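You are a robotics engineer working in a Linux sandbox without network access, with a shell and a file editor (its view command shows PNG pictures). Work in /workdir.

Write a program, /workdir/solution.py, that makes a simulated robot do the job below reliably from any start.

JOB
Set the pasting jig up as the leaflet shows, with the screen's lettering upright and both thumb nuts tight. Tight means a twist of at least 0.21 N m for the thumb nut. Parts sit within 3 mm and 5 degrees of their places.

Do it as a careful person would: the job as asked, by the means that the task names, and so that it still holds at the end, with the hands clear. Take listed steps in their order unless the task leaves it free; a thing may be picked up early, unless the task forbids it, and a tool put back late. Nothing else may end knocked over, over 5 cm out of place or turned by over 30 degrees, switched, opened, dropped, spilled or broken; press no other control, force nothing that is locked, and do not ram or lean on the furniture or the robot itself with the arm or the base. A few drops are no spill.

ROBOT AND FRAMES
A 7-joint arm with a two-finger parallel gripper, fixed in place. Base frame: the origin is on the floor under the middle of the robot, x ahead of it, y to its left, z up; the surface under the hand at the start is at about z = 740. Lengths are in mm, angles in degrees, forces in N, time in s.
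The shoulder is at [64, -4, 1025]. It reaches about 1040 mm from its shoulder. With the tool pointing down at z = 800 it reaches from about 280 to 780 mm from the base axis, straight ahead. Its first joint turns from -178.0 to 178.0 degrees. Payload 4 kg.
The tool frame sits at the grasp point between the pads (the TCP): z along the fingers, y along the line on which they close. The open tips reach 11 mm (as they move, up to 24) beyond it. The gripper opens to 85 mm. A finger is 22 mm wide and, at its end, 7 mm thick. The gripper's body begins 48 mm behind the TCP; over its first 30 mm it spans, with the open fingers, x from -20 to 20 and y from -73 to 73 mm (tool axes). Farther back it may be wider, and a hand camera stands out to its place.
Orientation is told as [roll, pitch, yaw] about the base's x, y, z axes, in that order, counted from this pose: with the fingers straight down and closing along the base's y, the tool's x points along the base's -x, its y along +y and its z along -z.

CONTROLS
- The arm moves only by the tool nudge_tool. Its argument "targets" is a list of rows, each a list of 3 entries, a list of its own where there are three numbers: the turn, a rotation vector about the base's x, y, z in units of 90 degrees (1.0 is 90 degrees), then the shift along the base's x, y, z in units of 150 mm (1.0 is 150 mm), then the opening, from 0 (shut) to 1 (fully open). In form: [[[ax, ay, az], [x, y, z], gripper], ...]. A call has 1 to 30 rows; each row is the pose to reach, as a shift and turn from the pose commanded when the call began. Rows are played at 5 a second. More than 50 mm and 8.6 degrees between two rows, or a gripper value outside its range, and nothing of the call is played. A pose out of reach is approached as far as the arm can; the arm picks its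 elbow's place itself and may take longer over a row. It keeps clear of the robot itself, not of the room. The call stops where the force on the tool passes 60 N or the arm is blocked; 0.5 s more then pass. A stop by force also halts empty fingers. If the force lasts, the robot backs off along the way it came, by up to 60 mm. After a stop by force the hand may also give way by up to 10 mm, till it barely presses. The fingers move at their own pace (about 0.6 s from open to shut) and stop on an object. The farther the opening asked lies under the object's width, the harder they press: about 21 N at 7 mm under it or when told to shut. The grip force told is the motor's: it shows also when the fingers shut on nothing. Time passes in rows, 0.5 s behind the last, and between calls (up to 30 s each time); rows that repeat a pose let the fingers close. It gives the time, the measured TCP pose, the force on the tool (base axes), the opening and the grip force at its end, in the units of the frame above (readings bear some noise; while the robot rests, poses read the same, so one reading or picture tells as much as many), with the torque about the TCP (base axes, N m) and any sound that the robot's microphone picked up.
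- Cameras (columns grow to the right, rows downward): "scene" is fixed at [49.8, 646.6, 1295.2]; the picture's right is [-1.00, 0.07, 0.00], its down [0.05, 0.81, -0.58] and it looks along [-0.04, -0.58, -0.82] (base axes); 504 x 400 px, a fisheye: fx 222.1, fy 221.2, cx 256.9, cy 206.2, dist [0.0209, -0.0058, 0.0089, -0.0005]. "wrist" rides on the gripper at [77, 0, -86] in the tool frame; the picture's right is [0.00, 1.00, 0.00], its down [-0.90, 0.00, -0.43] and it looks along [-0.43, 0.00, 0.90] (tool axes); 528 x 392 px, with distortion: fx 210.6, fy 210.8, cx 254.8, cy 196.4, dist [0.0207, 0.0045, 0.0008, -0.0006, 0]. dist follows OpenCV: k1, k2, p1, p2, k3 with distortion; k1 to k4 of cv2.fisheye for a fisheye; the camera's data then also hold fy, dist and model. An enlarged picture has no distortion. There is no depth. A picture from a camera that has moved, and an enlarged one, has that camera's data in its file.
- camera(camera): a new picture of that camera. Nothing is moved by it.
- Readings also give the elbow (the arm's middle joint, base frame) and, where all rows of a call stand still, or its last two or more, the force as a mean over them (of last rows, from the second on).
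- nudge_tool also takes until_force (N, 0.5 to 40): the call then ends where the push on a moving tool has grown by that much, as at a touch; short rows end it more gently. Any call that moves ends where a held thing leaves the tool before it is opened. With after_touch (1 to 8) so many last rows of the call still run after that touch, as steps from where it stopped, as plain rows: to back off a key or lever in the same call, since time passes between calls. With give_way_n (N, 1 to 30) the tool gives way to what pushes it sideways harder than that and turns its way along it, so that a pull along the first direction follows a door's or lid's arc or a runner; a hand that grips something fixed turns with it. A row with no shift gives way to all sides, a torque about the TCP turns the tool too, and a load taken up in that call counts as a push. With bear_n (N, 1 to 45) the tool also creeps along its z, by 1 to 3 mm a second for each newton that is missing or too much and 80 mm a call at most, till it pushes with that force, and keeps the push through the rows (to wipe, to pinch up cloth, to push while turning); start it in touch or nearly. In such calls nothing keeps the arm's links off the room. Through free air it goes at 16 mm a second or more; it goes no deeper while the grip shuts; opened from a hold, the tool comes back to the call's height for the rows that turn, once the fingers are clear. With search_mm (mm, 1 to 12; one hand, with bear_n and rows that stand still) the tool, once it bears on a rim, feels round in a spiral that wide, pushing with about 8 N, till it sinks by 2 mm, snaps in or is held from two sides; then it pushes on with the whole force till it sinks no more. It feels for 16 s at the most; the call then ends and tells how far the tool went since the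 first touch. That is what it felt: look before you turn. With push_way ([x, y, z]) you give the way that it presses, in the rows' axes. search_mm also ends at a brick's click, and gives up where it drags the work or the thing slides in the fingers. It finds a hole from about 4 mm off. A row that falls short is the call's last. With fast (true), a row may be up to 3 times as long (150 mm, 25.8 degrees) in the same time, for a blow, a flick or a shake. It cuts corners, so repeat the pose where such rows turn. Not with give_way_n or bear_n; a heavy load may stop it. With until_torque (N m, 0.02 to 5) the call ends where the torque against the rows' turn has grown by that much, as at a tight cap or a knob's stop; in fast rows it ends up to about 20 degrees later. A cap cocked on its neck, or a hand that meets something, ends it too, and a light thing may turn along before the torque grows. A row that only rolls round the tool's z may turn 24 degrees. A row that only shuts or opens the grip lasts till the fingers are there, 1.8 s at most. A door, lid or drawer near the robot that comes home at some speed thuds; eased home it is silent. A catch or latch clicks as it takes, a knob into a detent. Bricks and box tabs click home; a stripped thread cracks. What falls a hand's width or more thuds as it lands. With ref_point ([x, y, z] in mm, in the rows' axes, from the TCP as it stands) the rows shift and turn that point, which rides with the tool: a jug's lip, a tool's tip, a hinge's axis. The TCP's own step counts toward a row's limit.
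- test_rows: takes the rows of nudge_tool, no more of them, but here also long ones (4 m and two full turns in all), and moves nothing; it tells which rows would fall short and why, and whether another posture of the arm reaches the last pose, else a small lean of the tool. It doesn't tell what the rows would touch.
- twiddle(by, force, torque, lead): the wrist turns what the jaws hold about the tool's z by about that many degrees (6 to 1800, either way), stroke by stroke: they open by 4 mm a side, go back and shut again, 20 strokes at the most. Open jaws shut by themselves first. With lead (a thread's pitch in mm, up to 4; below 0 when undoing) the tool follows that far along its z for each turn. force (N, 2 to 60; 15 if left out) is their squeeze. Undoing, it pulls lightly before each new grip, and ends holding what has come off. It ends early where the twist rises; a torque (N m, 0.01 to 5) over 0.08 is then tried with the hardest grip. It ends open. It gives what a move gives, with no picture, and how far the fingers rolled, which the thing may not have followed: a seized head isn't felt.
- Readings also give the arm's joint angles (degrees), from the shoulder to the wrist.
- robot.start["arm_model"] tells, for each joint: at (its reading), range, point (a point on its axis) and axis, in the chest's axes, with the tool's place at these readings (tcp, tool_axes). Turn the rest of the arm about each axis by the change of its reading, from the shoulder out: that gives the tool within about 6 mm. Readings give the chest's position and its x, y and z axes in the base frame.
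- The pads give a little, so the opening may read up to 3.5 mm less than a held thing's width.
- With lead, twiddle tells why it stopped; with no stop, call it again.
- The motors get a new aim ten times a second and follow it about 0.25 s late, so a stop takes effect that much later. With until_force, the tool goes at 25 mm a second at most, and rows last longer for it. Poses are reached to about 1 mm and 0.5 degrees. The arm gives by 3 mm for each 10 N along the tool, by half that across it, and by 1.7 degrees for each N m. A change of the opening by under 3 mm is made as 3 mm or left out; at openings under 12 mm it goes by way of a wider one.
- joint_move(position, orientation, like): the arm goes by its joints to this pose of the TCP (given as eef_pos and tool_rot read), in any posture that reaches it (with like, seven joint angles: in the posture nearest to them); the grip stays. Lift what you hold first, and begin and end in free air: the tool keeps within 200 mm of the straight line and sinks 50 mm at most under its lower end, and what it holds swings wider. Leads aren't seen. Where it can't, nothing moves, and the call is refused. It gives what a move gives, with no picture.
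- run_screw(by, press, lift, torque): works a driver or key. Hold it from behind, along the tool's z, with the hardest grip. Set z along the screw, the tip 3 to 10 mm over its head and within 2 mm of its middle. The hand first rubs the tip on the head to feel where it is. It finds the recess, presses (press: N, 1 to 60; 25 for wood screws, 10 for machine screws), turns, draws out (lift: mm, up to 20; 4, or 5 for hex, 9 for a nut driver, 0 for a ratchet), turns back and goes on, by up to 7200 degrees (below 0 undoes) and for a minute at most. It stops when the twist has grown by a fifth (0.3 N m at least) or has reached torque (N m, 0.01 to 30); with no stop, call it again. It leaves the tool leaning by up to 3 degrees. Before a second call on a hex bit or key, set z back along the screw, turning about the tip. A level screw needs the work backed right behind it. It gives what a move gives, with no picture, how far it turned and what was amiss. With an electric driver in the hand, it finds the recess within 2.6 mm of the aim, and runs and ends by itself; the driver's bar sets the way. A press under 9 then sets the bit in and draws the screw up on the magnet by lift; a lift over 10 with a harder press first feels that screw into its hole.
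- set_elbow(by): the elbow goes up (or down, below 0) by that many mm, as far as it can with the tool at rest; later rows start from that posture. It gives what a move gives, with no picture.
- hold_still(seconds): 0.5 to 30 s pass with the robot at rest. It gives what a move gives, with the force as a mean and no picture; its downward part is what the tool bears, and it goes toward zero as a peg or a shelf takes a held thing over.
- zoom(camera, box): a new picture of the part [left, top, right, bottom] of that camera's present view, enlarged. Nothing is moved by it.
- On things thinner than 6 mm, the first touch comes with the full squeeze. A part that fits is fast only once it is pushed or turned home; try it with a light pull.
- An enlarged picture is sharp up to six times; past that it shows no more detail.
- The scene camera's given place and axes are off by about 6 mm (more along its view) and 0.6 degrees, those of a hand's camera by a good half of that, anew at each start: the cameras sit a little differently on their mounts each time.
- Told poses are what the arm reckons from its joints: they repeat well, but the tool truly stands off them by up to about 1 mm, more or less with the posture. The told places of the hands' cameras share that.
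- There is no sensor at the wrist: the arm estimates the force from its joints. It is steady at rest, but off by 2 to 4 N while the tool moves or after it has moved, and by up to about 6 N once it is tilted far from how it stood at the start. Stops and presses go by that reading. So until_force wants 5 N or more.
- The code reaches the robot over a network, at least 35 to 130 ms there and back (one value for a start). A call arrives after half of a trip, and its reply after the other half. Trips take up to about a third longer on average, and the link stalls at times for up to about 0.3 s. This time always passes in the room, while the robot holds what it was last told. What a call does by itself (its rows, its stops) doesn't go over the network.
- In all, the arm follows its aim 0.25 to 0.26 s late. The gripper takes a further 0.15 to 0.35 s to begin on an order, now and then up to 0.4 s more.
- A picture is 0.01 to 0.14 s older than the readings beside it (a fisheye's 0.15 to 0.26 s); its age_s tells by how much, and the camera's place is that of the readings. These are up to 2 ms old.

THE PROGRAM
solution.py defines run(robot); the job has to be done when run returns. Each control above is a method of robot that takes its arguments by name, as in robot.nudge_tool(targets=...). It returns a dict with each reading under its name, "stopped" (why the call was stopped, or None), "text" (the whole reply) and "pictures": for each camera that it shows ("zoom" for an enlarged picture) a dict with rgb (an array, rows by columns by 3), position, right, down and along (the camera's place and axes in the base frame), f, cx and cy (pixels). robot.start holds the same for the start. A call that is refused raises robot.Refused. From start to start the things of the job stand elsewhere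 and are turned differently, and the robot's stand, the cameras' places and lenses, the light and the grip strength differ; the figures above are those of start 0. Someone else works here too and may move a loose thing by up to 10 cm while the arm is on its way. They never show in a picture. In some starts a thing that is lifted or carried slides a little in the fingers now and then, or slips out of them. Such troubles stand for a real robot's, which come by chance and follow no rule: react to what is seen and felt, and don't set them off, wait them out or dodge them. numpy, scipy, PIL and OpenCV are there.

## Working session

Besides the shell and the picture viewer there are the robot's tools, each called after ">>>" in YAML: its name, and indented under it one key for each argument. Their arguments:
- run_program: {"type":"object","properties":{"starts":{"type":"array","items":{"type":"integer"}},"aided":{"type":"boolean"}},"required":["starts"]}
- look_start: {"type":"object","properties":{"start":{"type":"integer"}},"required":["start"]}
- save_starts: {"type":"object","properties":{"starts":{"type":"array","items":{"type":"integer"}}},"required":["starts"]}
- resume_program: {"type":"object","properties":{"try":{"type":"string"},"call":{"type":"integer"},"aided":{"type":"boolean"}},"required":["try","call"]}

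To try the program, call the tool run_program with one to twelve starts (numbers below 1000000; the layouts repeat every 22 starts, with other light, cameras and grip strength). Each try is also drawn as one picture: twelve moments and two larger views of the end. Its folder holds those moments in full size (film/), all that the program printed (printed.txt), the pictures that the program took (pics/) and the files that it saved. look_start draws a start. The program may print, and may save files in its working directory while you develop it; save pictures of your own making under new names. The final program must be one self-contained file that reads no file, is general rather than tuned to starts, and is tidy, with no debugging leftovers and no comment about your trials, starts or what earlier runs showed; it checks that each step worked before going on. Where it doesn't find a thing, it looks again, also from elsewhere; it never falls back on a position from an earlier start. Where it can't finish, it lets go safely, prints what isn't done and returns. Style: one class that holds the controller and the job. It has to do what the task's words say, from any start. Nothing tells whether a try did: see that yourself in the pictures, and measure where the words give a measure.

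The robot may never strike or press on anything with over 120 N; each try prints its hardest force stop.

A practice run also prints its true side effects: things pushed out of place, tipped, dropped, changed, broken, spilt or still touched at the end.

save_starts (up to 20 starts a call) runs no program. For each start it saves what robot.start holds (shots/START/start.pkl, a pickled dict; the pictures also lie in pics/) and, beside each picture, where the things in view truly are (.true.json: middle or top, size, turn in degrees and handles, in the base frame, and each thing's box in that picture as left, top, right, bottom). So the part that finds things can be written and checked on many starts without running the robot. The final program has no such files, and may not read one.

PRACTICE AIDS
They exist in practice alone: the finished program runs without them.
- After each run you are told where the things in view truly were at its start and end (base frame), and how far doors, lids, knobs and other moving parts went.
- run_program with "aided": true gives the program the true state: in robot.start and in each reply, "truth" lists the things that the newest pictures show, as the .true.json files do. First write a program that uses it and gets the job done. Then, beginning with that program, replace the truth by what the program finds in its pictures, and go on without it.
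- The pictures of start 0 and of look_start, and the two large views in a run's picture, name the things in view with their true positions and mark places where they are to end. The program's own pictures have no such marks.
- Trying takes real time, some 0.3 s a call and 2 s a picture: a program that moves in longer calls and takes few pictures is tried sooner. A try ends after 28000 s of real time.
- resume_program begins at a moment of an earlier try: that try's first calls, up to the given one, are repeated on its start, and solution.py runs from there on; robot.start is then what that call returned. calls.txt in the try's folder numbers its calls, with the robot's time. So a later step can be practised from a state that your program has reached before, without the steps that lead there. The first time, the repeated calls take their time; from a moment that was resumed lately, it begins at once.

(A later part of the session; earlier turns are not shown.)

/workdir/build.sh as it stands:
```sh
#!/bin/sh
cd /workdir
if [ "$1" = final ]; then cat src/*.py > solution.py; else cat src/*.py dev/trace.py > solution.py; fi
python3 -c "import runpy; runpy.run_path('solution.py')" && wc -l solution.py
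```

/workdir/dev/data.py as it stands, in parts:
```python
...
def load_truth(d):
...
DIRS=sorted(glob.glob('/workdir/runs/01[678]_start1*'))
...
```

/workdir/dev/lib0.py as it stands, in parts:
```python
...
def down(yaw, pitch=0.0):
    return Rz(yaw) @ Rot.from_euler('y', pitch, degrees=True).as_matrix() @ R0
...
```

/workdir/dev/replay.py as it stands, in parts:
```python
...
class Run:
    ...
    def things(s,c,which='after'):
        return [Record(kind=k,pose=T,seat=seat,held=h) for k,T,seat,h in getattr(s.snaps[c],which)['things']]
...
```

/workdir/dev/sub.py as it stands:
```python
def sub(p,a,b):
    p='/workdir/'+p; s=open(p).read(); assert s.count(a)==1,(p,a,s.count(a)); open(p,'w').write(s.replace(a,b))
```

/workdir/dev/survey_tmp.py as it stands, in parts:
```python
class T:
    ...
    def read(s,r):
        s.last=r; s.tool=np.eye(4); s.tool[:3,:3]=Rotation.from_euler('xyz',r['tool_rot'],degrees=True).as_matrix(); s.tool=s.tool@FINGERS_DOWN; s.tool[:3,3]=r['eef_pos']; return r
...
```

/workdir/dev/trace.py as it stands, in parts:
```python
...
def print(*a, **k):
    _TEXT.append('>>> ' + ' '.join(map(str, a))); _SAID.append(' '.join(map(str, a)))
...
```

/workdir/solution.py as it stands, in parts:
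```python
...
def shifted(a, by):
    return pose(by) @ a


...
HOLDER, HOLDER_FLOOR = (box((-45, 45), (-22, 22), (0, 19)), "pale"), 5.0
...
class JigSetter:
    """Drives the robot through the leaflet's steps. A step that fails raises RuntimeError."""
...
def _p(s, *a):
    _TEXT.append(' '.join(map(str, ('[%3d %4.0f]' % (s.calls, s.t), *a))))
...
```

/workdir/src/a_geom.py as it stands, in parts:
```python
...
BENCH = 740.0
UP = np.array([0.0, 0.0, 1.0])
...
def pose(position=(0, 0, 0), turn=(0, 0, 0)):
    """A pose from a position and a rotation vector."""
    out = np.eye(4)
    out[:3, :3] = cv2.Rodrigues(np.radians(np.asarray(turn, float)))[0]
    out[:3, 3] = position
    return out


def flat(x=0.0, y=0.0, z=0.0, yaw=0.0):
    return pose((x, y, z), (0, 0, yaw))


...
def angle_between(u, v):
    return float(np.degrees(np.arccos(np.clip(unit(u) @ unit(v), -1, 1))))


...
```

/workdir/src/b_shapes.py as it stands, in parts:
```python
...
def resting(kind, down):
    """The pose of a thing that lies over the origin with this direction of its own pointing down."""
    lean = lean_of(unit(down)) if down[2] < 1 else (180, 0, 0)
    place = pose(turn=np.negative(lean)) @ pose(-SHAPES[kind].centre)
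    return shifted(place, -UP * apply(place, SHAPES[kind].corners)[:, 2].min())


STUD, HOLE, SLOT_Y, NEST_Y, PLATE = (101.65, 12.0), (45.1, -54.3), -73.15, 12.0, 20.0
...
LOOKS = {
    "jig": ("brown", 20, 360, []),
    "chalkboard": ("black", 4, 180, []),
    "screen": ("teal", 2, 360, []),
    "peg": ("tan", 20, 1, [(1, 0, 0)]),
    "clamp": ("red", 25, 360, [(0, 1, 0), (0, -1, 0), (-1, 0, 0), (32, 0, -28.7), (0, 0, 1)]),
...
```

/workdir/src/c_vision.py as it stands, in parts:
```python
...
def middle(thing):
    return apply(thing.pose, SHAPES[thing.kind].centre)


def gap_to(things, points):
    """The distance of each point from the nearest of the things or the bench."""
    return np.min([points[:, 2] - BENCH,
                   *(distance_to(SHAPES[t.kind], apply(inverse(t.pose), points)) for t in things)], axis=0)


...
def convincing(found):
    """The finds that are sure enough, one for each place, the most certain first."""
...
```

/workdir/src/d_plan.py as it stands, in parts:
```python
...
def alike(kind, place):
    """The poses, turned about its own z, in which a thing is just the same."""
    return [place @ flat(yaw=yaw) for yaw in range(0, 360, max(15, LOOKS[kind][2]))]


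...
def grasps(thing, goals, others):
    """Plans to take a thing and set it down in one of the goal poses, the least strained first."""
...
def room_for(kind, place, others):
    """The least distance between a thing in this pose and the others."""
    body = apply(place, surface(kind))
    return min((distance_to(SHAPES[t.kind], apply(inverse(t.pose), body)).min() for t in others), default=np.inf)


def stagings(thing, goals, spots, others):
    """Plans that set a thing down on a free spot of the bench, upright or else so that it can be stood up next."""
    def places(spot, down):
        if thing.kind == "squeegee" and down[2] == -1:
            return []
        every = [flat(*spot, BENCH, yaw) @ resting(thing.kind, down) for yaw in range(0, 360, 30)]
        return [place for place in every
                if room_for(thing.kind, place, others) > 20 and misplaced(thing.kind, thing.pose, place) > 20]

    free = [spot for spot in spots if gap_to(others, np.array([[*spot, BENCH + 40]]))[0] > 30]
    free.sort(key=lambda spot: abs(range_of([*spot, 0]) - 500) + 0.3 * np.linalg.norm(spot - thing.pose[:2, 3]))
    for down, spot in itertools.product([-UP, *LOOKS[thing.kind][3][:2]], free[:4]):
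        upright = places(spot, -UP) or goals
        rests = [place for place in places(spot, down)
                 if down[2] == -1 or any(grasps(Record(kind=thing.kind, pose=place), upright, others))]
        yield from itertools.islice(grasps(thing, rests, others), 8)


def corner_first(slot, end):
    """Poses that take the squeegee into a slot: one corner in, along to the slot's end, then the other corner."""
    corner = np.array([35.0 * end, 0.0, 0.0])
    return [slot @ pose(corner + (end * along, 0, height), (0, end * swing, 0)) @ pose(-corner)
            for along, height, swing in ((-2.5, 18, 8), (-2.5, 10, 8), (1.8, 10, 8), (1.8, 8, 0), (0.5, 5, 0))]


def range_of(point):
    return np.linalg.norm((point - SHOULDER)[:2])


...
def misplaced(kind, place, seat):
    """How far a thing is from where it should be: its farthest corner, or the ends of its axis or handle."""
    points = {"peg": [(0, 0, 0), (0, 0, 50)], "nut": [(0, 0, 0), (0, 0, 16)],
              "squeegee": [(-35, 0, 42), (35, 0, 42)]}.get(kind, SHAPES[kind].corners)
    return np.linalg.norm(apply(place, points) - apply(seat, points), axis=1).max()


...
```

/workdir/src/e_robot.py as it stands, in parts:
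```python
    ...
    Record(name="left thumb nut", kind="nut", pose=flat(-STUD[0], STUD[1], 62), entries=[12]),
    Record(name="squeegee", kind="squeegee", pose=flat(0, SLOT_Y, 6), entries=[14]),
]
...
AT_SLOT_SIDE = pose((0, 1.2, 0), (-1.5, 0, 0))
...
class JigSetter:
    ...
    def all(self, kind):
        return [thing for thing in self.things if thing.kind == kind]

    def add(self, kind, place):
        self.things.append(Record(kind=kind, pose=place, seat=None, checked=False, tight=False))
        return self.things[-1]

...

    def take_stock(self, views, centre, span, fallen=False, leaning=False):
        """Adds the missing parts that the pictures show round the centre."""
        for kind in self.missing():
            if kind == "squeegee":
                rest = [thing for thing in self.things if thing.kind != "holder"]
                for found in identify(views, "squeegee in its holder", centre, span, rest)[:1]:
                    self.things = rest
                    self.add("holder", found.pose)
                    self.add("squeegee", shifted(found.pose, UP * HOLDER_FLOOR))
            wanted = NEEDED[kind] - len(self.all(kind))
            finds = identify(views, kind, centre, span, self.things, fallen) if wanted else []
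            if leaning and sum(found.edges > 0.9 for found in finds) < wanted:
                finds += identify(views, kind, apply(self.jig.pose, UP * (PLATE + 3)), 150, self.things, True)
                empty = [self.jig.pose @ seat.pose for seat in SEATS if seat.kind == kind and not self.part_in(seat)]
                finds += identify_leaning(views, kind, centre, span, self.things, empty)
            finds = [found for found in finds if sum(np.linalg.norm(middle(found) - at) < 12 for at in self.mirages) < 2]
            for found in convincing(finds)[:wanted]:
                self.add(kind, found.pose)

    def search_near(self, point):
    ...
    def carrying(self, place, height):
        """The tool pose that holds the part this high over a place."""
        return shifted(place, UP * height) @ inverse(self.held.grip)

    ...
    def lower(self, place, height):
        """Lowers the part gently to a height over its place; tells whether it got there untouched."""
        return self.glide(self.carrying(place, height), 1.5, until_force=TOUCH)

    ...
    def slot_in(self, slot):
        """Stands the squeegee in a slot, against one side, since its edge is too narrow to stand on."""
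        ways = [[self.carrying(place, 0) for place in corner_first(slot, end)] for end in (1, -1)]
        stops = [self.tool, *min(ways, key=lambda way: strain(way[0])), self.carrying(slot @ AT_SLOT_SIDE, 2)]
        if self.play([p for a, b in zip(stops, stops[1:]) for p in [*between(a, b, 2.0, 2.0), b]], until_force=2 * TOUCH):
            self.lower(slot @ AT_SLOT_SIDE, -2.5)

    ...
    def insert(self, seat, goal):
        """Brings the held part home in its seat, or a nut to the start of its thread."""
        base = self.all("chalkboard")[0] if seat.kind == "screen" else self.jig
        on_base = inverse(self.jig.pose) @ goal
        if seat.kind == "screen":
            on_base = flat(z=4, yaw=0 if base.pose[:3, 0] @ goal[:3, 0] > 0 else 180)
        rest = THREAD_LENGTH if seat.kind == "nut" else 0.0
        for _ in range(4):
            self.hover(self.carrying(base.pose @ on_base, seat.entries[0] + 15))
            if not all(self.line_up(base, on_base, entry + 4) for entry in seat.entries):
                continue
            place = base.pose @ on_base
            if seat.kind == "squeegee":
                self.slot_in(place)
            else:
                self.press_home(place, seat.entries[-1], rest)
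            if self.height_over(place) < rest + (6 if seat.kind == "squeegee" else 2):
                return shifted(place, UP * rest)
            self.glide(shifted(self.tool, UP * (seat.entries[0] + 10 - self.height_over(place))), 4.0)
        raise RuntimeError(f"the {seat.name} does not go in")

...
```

```bash
cd /workdir && export OMP_NUM_THREADS=1 && grep -E "search|PLAN" runs/028_start234/trace.txt | cut -c1-420 | head -8; python3 - <<'E'
exec(open('dev/replay.py').read())
r=Run('028_start234'); last=None
for c,n in r.snaps.items():
    if c>230: break
    t=[(x['centre'],x['yaw'],x['tilt']) for x in (n.truth or []) if 'clamp' in x['name']]
    h=[middle(t).round().tolist() for t in r.things(c,'state') if t.kind=='clamp']
    if (t,h)!=last: print(c,n.who,t,h)
    last=(t,h)
E
sed -n 150,175p runs/028_start234/calls.txt; python3 dev/replay.py 028_start234 156 159 161 163 165 167
```

```text
[ 30   46] search [('screen', [544.0, 345.0, 754.0], 0), ('chalkboard', [233.0, 326.0, 750.0], 0), ('holder', [617.0, 579.0, 748.0], 0), ('squeegee', [617.0, 579.0, 772.0], 0), ('clamp', [166.0, 558.0, 761.0], 0), ('clamp', [211.0, 457.0, 761.0], 0), ('nut', [362.0, 374.0, 748.0], 0), ('nut', [625.0, 446.0, 748.0], 0), ('peg', [232.0, 503.0, 765.0], 0), ('peg', [59.0, 572.0, 765.0], 0)] missing []
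[ 31   46] PLAN chalkboard direct cost 6 w 10 tilt 0 roll -58/-59 tilt2 0
[ 53   96] PLAN right stop peg direct cost 6 w 16 tilt 0 roll 17/41 tilt2 0
[ 86  140] PLAN left stop peg direct cost 6 w 16 tilt 0 roll 5/34 tilt2 0
[130  184] PLAN screen direct cost 10 w 7 tilt 0 roll -25/-54 tilt2 0
[153  216] PLAN right toe clamp direct cost 1 w 22 tilt 0 roll 13/-49 tilt2 0
[163  231] search [('clamp', [211.0, 457.0, 761.0], 0)] missing []
[169  269] search [('clamp', [255.0, 547.0, 751.0], 90)] missing []
3 find_jig [([167.0, 556.0, 761.0], -87.0, 0), ([212.0, 456.0, 761.0], -166.0, 0)] []
34 grasp [([167.0, 556.0, 761.0], -87.0, 0), ([212.0, 456.0, 761.0], -166.0, 0)] [[166.0, 558.0, 761.0], [211.0, 457.0, 761.0]]
90 grasp [([256.0, 547.0, 751.0], -55.0, 90), ([212.0, 456.0, 761.0], -166.0, 0)] [[166.0, 558.0, 761.0], [211.0, 457.0, 761.0]]
159 search_near [([256.0, 547.0, 751.0], -55.0, 90), ([212.0, 456.0, 761.0], -166.0, 0)] [[211.0, 457.0, 761.0]]
173 grasp [([256.0, 547.0, 751.0], -55.0, 90), ([212.0, 456.0, 761.0], -166.0, 0)] [[211.0, 457.0, 761.0], [255.0, 547.0, 751.0]]
179 locate_held [([256.0, 547.0, 751.0], -55.0, 90), ([493.0, 518.0, 836.0], 180.0, 15)] [[490.0, 518.0, 851.0], [255.0, 547.0, 751.0]]
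180 line_up [([256.0, 547.0, 751.0], -55.0, 90), ([492.0, 518.0, 836.0], 180.0, 15)] [[491.0, 518.0, 835.0], [255.0, 547.0, 751.0]]
183 locate_held [([256.0, 547.0, 751.0], -55.0, 90), ([213.0, 457.0, 795.0], -166.0, 15)] [[211.0, 457.0, 793.0], [255.0, 547.0, 751.0]]
194 grasp [([256.0, 547.0, 751.0], -55.0, 90), ([213.0, 457.0, 761.0], -166.0, 0)] [[211.0, 456.0, 761.0], [255.0, 547.0, 751.0]]
200 locate_held [([256.0, 547.0, 751.0], -55.0, 90), ([493.0, 517.0, 851.0], -180.0, 0)] [[491.0, 517.0, 851.0], [255.0, 547.0, 751.0]]
201 line_up [([256.0, 547.0, 751.0], -55.0, 90), ([493.0, 517.0, 851.0], -180.0, 0)] [[491.0, 517.0, 850.0], [255.0, 547.0, 751.0]]
204 locate_held [([256.0, 547.0, 751.0], -55.0, 90), ([493.0, 517.0, 840.0], -180.0, 0)] [[491.0, 518.0, 839.0], [255.0, 547.0, 751.0]]
214 inspect [([256.0, 547.0, 751.0], -55.0, 90), ([493.0, 517.0, 781.0], 180.0, 0)] [[491.0, 518.0, 781.0], [255.0, 547.0, 751.0]]
224 grasp [([256.0, 547.0, 751.0], -55.0, 90), ([493.0, 517.0, 781.0], 180.0, 0)] [[492.0, 518.0, 780.0], [255.0, 547.0, 751.0]]
150 216.2 s nudge_tool
151 216.3 s zoom
152 216.3 s zoom
153 216.8 s test_rows
154 220.4 s nudge_tool
155 221.9 s nudge_tool
156 222.0 s zoom
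157 223.2 s nudge_tool
158 226.2 s nudge_tool
159 226.2 s zoom
160 228.6 s nudge_tool
161 228.7 s zoom
162 231.1 s nudge_tool
163 231.1 s zoom
164 264.5 s nudge_tool
165 264.6 s zoom
166 266.9 s nudge_tool
167 267.0 s zoom
168 269.4 s nudge_tool
169 269.4 s zoom
170 276.5 s test_rows
171 279.4 s nudge_tool
172 281.0 s nudge_tool
173 281.1 s zoom
174 282.4 s nudge_tool
175 284.9 s nudge_tool
```

View /workdir/view/t.png

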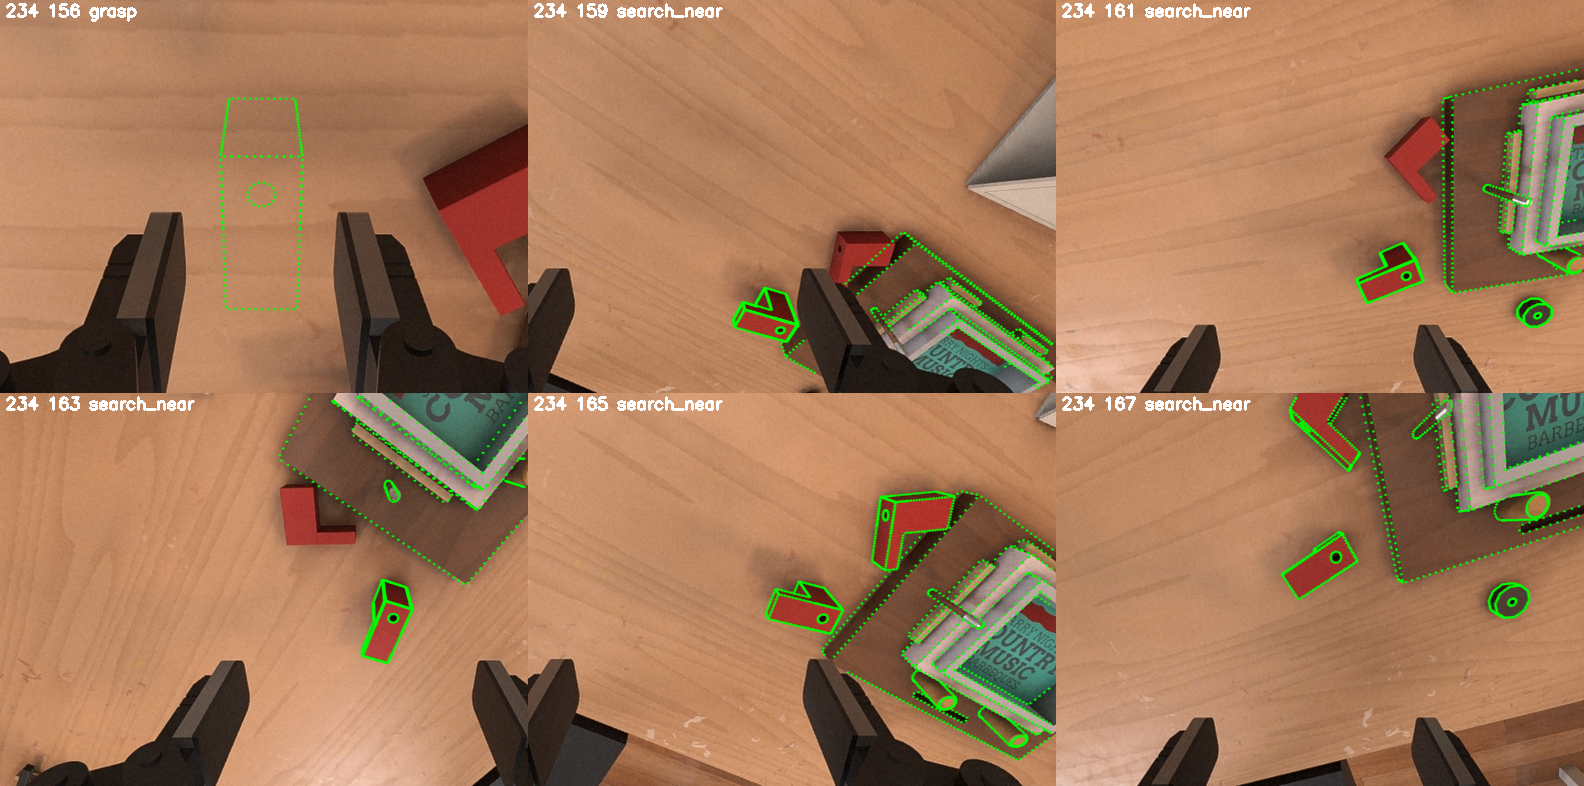

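```bash
cd /workdir && export OMP_NUM_THREADS=1 && python3 - <<'E'
exec(open('dev/sub.py').read())
f='src/e_robot.py'
sub(f,'''            finds = [found for found in finds if sum(np.linalg.norm(middle(found) - at) < 12 for at in self.mirages) < 2]
            for found in convincing(finds)[:wanted]:
                self.add(kind, found.pose)
''','''            for found in convincing(filter(self.is_new, finds))[:wanted]:
                self.add(kind, found.pose)
''')
sub(f,'''    def take_stock(self, views,''','''    def is_new(self, found):
        """Whether a find is neither a known part nor something that a closer look has twice ruled out."""
        def near(points):
            return sum(np.linalg.norm(middle(found) - point) < 12 for point in points)

        return not near(map(middle, self.all(found.kind))) and near(self.mirages) < 2

    def take_stock(self, views,''')
sub(f,'pose=flat(0, SLOT_Y, 6), entries=[14])','pose=flat(0, SLOT_Y, 7), entries=[13])')
sub(f,'self.carrying(slot @ AT_SLOT_SIDE, 2)]','self.carrying(slot @ AT_SLOT_SIDE, 1)]')
sub(f,'self.lower(slot @ AT_SLOT_SIDE, -2.5)','self.lower(slot @ AT_SLOT_SIDE, -3)')
sub(f,'rest + (6 if seat.kind == "squeegee" else 2)','rest + (5 if seat.kind == "squeegee" else 2)')
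sub('src/d_plan.py','((-2.5, 18, 8), (-2.5, 10, 8), (1.8, 10, 8), (1.8, 8, 0), (0.5, 5, 0))','((-2.5, 17, 8), (-2.5, 9, 8), (1.8, 9, 8), (1.8, 7, 0), (0.5, 4, 0))')
E
cat > dev/t25.py <<'E'
exec(open('/workdir/dev/data.py').read())
SEATS=[("chalkboard",flat(0,12,20)),("peg",flat(*HOLE,6)),("peg",flat(-HOLE[0],HOLE[1],6)),("screen",flat(0,12,24)),("clamp",flat(*STUD,20,180)),("clamp",flat(-STUD[0],12,20)),("nut",flat(*STUD,62)),("nut",flat(-STUD[0],12,62)),("squeegee",flat(0,SLOT_Y,7))]
# can a lying squeegee be picked up at all, and is there a lying place from which it can be stood in its slot?
rng=np.random.default_rng(1)
for d in DIRS[int(sys.argv[1])::2]:
    th=[Record(kind=k,pose=T,done=False) for k,T in load_truth(d)]; J=[t.pose for t in th if t.kind=='jig'][0]
    spots=[middle(t)[:2] for t in th if t.kind not in('jig','leaflet','holder')]
    for kind,seat in SEATS[:8]:
        t=[t for t in th if t.kind==kind and not t.done][0]; t.done=True; t.pose=J@seat
    t=[t for t in th if t.kind=='squeegee'][0]; others=[o for o in th if o is not t]; goal=J@SEATS[8][1]; start=t.pose[:2,3]; home=t.pose
    goals=alike('squeegee',goal); side=LOOKS['squeegee'][3][0]; t0=time.time()
    free=[s for s in spots if gap_to(others,np.array([[*s,BENCH+40]]))[0]>30]; free.sort(key=lambda s:abs(range_of([*s,0])-500))
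    n=[]
    for s in free[:2]:
        ps=[next(grasps(Record(kind='squeegee',pose=flat(*s,BENCH,y)@resting('squeegee',side)),goals,others),None) for y in range(0,360,30)]
        n.append((sum(p is not None for p in ps),min([round(p.cost) for p in ps if p]+[999])))
    out=[]
    for k in range(8):
        while True:
            u=rng.uniform(); xy=start*(1-u)+goal[:2,3]*u+rng.normal(0,35,2)
            t.pose=flat(*xy,BENCH,rng.uniform(0,360))@resting('squeegee',side)
            if room_for('squeegee',t.pose,others)>1: break
        p=next(grasps(t,[t.pose],others),None)
        out.append('%s(r%d g%d)'%('ok' if p else 'NO',range_of([*xy,0]),room_for('squeegee',t.pose,others)))
    print(int(d[-3:])%22,round(time.time()-t0),n,*out,flush=True)
E
(timeout 560 python3 dev/t25.py 0 > /tmp/a.txt 2>&1 &  timeout 560 python3 dev/t25.py 1 > /tmp/b.txt 2>&1; wait); cat /tmp/a.txt /tmp/b.txt
```

```text
12 56 [(5, 120), (4, 120)] ok(r495 g14) NO(r715 g1) ok(r729 g8) ok(r722 g25) ok(r722 g2) ok(r724 g2) ok(r716 g8) ok(r717 g11)
14 47 [(11, 120), (5, 121)] NO(r750 g1) NO(r740 g3) ok(r729 g19) ok(r759 g12) ok(r710 g10) NO(r758 g8) NO(r523 g6) ok(r753 g5)
16 47 [(12, 121), (12, 121)] NO(r703 g14) ok(r702 g23) NO(r542 g2) NO(r536 g1) ok(r527 g22) ok(r810 g2) ok(r726 g21) ok(r590 g35)
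18 36 [(10, 120), (12, 120)] ok(r752 g18) ok(r699 g11) ok(r716 g4) NO(r798 g15) ok(r711 g24) ok(r755 g36) ok(r519 g3) ok(r775 g20)
20 45 [(9, 120), (11, 120)] ok(r808 g24) NO(r823 g4) ok(r801 g4) NO(r477 g1) NO(r657 g1) NO(r669 g4) ok(r644 g6) ok(r660 g38)
0 32 [(12, 120), (12, 120)] ok(r448 g5) ok(r625 g24) ok(r704 g2) ok(r686 g21) ok(r656 g12) ok(r678 g10) ok(r440 g26) ok(r707 g7)
2 46 [(7, 142), (8, 142)] ok(r686 g5) ok(r546 g13) ok(r480 g19) ok(r538 g19) ok(r534 g22) ok(r530 g23) ok(r552 g4) ok(r462 g46)
4 36 [(11, 121), (10, 121)] NO(r705 g12) NO(r864 g19) ok(r519 g36) ok(r625 g6) ok(r699 g2) ok(r702 g13) NO(r798 g5) ok(r547 g57)
6 26 [(12, 120), (12, 120)] ok(r755 g21) NO(r824 g5) ok(r802 g22) ok(r588 g38) ok(r887 g19) ok(r808 g29) NO(r810 g16) ok(r635 g8)
8 45 [(12, 120), (11, 120)] ok(r554 g5) ok(r653 g3) NO(r687 g8) NO(r532 g8) NO(r659 g9) ok(r661 g26) ok(r713 g48) ok(r517 g36)
10 44 [(12, 120), (12, 120)] NO(r558 g10) NO(r598 g2) ok(r536 g14) ok(r616 g6) NO(r553 g4) ok(r764 g9) NO(r659 g5) ok(r601 g7)
13 68 [(0, 999), (0, 999)] ok(r726 g9) ok(r701 g11) ok(r722 g9) ok(r698 g26) ok(r704 g15) NO(r704 g1) ok(r762 g11) NO(r722 g2)
15 31 [(12, 120), (11, 120)] NO(r777 g8) NO(r755 g18) ok(r745 g38) NO(r769 g8) ok(r821 g60) NO(r816 g1) ok(r524 g12) NO(r785 g6)
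17 34 [(12, 120), (12, 120)] ok(r578 g6) ok(r674 g7) ok(r837 g5) ok(r815 g7) ok(r719 g9) NO(r754 g3) ok(r850 g14) ok(r593 g17)
19 32 [(0, 999), (0, 999)] NO(r490 g2) ok(r543 g6) NO(r524 g4) ok(r394 g32) NO(r416 g9) ok(r438 g9) ok(r625 g8) NO(r550 g4)
21 35 [(0, 999), (0, 999)] ok(r450 g5) ok(r449 g24) ok(r414 g29) ok(r623 g20) ok(r433 g10) NO(r451 g3) NO(r439 g3) ok(r425 g7)
1 35 [(10, 120), (12, 120)] ok(r696 g25) ok(r635 g30) ok(r637 g26) NO(r652 g5) NO(r692 g5) ok(r641 g7) ok(r683 g6) ok(r623 g6)
3 59 [(0, 999), (0, 999)] NO(r705 g4) NO(r730 g13) ok(r650 g32) NO(r679 g5) ok(r693 g22) ok(r749 g14) NO(r746 g14) ok(r732 g16)
5 38 [(12, 120), (11, 120)] NO(r717 g7) NO(r734 g5) NO(r815 g1) ok(r605 g38) ok(r719 g9) ok(r614 g13) NO(r733 g6) NO(r808 g3)
7 33 [(12, 120), (12, 120)] ok(r567 g32) ok(r731 g26) ok(r486 g35) ok(r741 g7) ok(r758 g4) ok(r699 g13) NO(r720 g5) ok(r727 g10)
9 66 [(0, 999), (0, 999)] ok(r752 g9) NO(r772 g5) ok(r718 g25) ok(r758 g3) ok(r757 g5) ok(r750 g13) NO(r743 g5) ok(r732 g47)
11 47 [(12, 120), (3, 121)] ok(r505 g42) ok(r694 g27) ok(r707 g2) ok(r668 g10) ok(r696 g2) NO(r846 g9) NO(r816 g6) NO(r562 g2)
```

```bash
cd /workdir && export OMP_NUM_THREADS=1 && grep -B12 -A14 "slipped" runs/026_start211/trace.txt | grep -v "jig True" | cut -c1-200; cat > dev/t26.py <<'E'
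exec(open('/workdir/dev/data.py').read())
SEATS=[("chalkboard",flat(0,12,20)),("peg",flat(*HOLE,6)),("peg",flat(-HOLE[0],HOLE[1],6)),("screen",flat(0,12,24)),("clamp",flat(*STUD,20,180)),("clamp",flat(-STUD[0],12,20)),("nut",flat(*STUD,62)),("nut",flat(-STUD[0],12,62)),("squeegee",flat(0,SLOT_Y,7))]
for d in DIRS[int(sys.argv[1])::2]:
    if int(d[-3:])%22 not in (13,19,21,3,9,2): continue
    th=[Record(kind=k,pose=T,done=False) for k,T in load_truth(d)]; J=[t.pose for t in th if t.kind=='jig'][0]
    spots=[middle(t)[:2] for t in th if t.kind not in('jig','leaflet','holder')]
    for kind,seat in SEATS[:8]:
        t=[t for t in th if t.kind==kind and not t.done][0]; t.done=True; t.pose=J@seat
    t=[t for t in th if t.kind=='squeegee'][0]; others=[o for o in th if o is not t]; goal=J@SEATS[8][1]; home=t.pose
    side=LOOKS['squeegee'][3][0]; t0=time.time()
    free=[s for s in spots if gap_to(others,np.array([[*s,BENCH+40]]))[0]>30]; free.sort(key=lambda s:abs(range_of([*s,0])-500))
    n=[]
    for goals in (alike('squeegee',goal),alike('squeegee',home)):
      for s in free[:2]:
        ps=[next(grasps(Record(kind='squeegee',pose=flat(*s,BENCH,y)@resting('squeegee',side)),goals,others),None) for y in range(0,360,30)]
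        n.append((sum(p is not None for p in ps),min([(round(p.cost),round(angle_between(p.put[:3,2],-UP))) for p in ps if p]+[(999,0)])))
    print(int(d[-3:])%22,round(time.time()-t0),n,flush=True)
E
(timeout 560 python3 dev/t26.py 0 > /tmp/a.txt 2>&1 &  timeout 560 python3 dev/t26.py 1 > /tmp/b.txt 2>&1; wait); cat /tmp/a.txt /tmp/b.txt
```

```text
[292  414]  SEATED squeegee [ 0.17 -2.14  1.25] 2.2 0.88/0.58
[292  414] RESULT 0 3 True w 9
[293  414] PLAN squeegee direct cost 3 w 9 tilt 6 roll -65/-66 tilt2 0
[295  418]   part squeegee True [ 1.15 -0.84  1.41 -0.25 -0.05 -0.4 ] 0.87/0.70/0.87 0.87/0.70/0.87
[298  424]  grasped 8.7 34.2
[301  427]   held [-0.69  0.37 -4.35 -0.04 -2.45 -0.69] 0.75/0.52/0.78 0.97/0.49/0.81
[306  431]   held [-0.66 -0.22  4.27 -0.28  0.68 -0.01] 0.85/0.47/0.82 0.89/0.49/0.81
[310  434]    failed insert 0.96/0.53/0.58
>>> the squeegee slipped out of the fingers
[311  434]    ~ stopped in row 3: the held thing left the tool; the commanded pose is now the measured one F [-0.2, 2.3, -0.6] w 0.0
[317  445] near [321. 628. 792.] [('squeegee', [322.0, 626.0, 773.0], 11)] missing []
[317  445] search [('squeegee', [322.0, 626.0, 773.0], 11)] missing []
[318  445] PLAN squeegee direct cost 5 w 9 tilt 11 roll -64/-66 tilt2 0
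[321  460]   part squeegee True [ 0.25 -0.52  1.86 -0.44  0.01  0.06] 0.93/0.81/0.85 0.92/0.81/0.85
[324  465]  grasped 9.3 33.8
[327  468]   held [-0.46  0.27 -3.39 -0.38 -2.08 -0.66] 0.85/0.44/0.83 0.93/0.43/0.82
[332  472]   held [-0.23 -0.15  3.9  -0.2   1.53  0.15] 0.79/0.47/0.84 0.89/0.53/0.79
[338  476]   held [-0.29 -0.12 -0.08  0.2  -0.22 -0.01] 0.82/0.42/0.79 0.93/0.45/0.79
[343  485]   lower True from [-0.47  0.02  2.23 -0.06 -0.06  0.03] to [-0.5   0.41  1.33 -0.17  0.23  0.23]
[343  485]  inserted squeegee [-0.5   0.41  1.33]
2 55 [(7, (142, 50)), (8, (142, 50)), (11, (120, 75)), (11, (120, 75))]
13 71 [(0, (999, 0)), (0, (999, 0)), (9, (120, 70)), (11, (120, 70))]
19 34 [(0, (999, 0)), (0, (999, 0)), (11, (120, 70)), (10, (120, 70))]
21 40 [(0, (999, 0)), (0, (999, 0)), (10, (119, 30)), (11, (122, 55))]
3 75 [(0, (999, 0)), (0, (999, 0)), (12, (120, 70)), (6, (120, 70))]
9 77 [(0, (999, 0)), (0, (999, 0)), (8, (120, 70)), (12, (120, 70))]
```

```bash
cd /workdir && export OMP_NUM_THREADS=1 && python3 - <<'E'
exec(open('dev/sub.py').read())
sub('src/d_plan.py','''    """Plans that set a thing down on a free spot of the bench, upright or else so that it can be stood up next."""
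    def places(spot, down):
        if thing.kind == "squeegee" and down[2] == -1:
            return []
        every = [flat(*spot, BENCH, yaw) @ resting(thing.kind, down) for yaw in range(0, 360, 30)]
        return [place for place in every
                if room_for(thing.kind, place, others) > 20 and misplaced(thing.kind, thing.pose, place) > 20]
''','''    """Plans that set a thing down on a free spot, upright or else so that it can be stood up next."""
    def places(spot, down):
        if thing.kind == "squeegee" and down[2] == -1:
            every = [place for other in others if other.kind == "holder"
                     for place in alike("squeegee", shifted(other.pose, UP * HOLDER_FLOOR))]
            return every if thing.pose[2, 2] < 0.9 else []
        every = [flat(*spot, BENCH, yaw) @ resting(thing.kind, down) for yaw in range(0, 360, 30)]
        return [place for place in every
                if room_for(thing.kind, place, others) > 20 and misplaced(thing.kind, thing.pose, place) > 20]
''')
sub('src/d_plan.py','upright = places(spot, -UP) or goals','upright = places(spot, -UP) + goals')
E
cat > dev/exp_drop.py <<'E'

_play = JigSetter.play
_DROPS = []
def _dropping(s, poses, *a, **k):
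    if not hasattr(s, 'rng') and s.jig:
        s.rng = np.random.default_rng(int(abs(s.mount[0, 3]) * 1e4) + int(s.tool[0, 3] * 100)); s.drops = None
    f = sys._getframe(1)
    if s.held and f.f_code.co_name == 'hover' and len(poses) > 8:
        if s.drops is None:
            s.drops = list(s.rng.choice(KINDS, COUNT, replace=False))
        if s.held.kind in s.drops:
            s.drops.remove(s.held.kind); i = int(s.rng.integers(3, len(poses)))
            _play(s, poses[:i], *a, **k)
            _p(s, 'DROP', s.held.kind, middle(s.held).round()); print('DROP', s.held.kind)
            s.opening = 85.0 if s.width > 60 else s.width + 14; _play(s, [s.tool] * 2); s.opening = 0.0
            poses = [s.tool]
    return _play(s, poses, *a, **k)
JigSetter.play = _dropping
E
./build.sh; cat dev/exp_drop.py >> solution.py; echo "KINDS, COUNT = ['chalkboard','peg','screen','clamp','nut','squeegee'], 3" >> solution.py; python3 -c "import runpy; runpy.run_path('solution.py')"
```

```text
1755 solution.py
```

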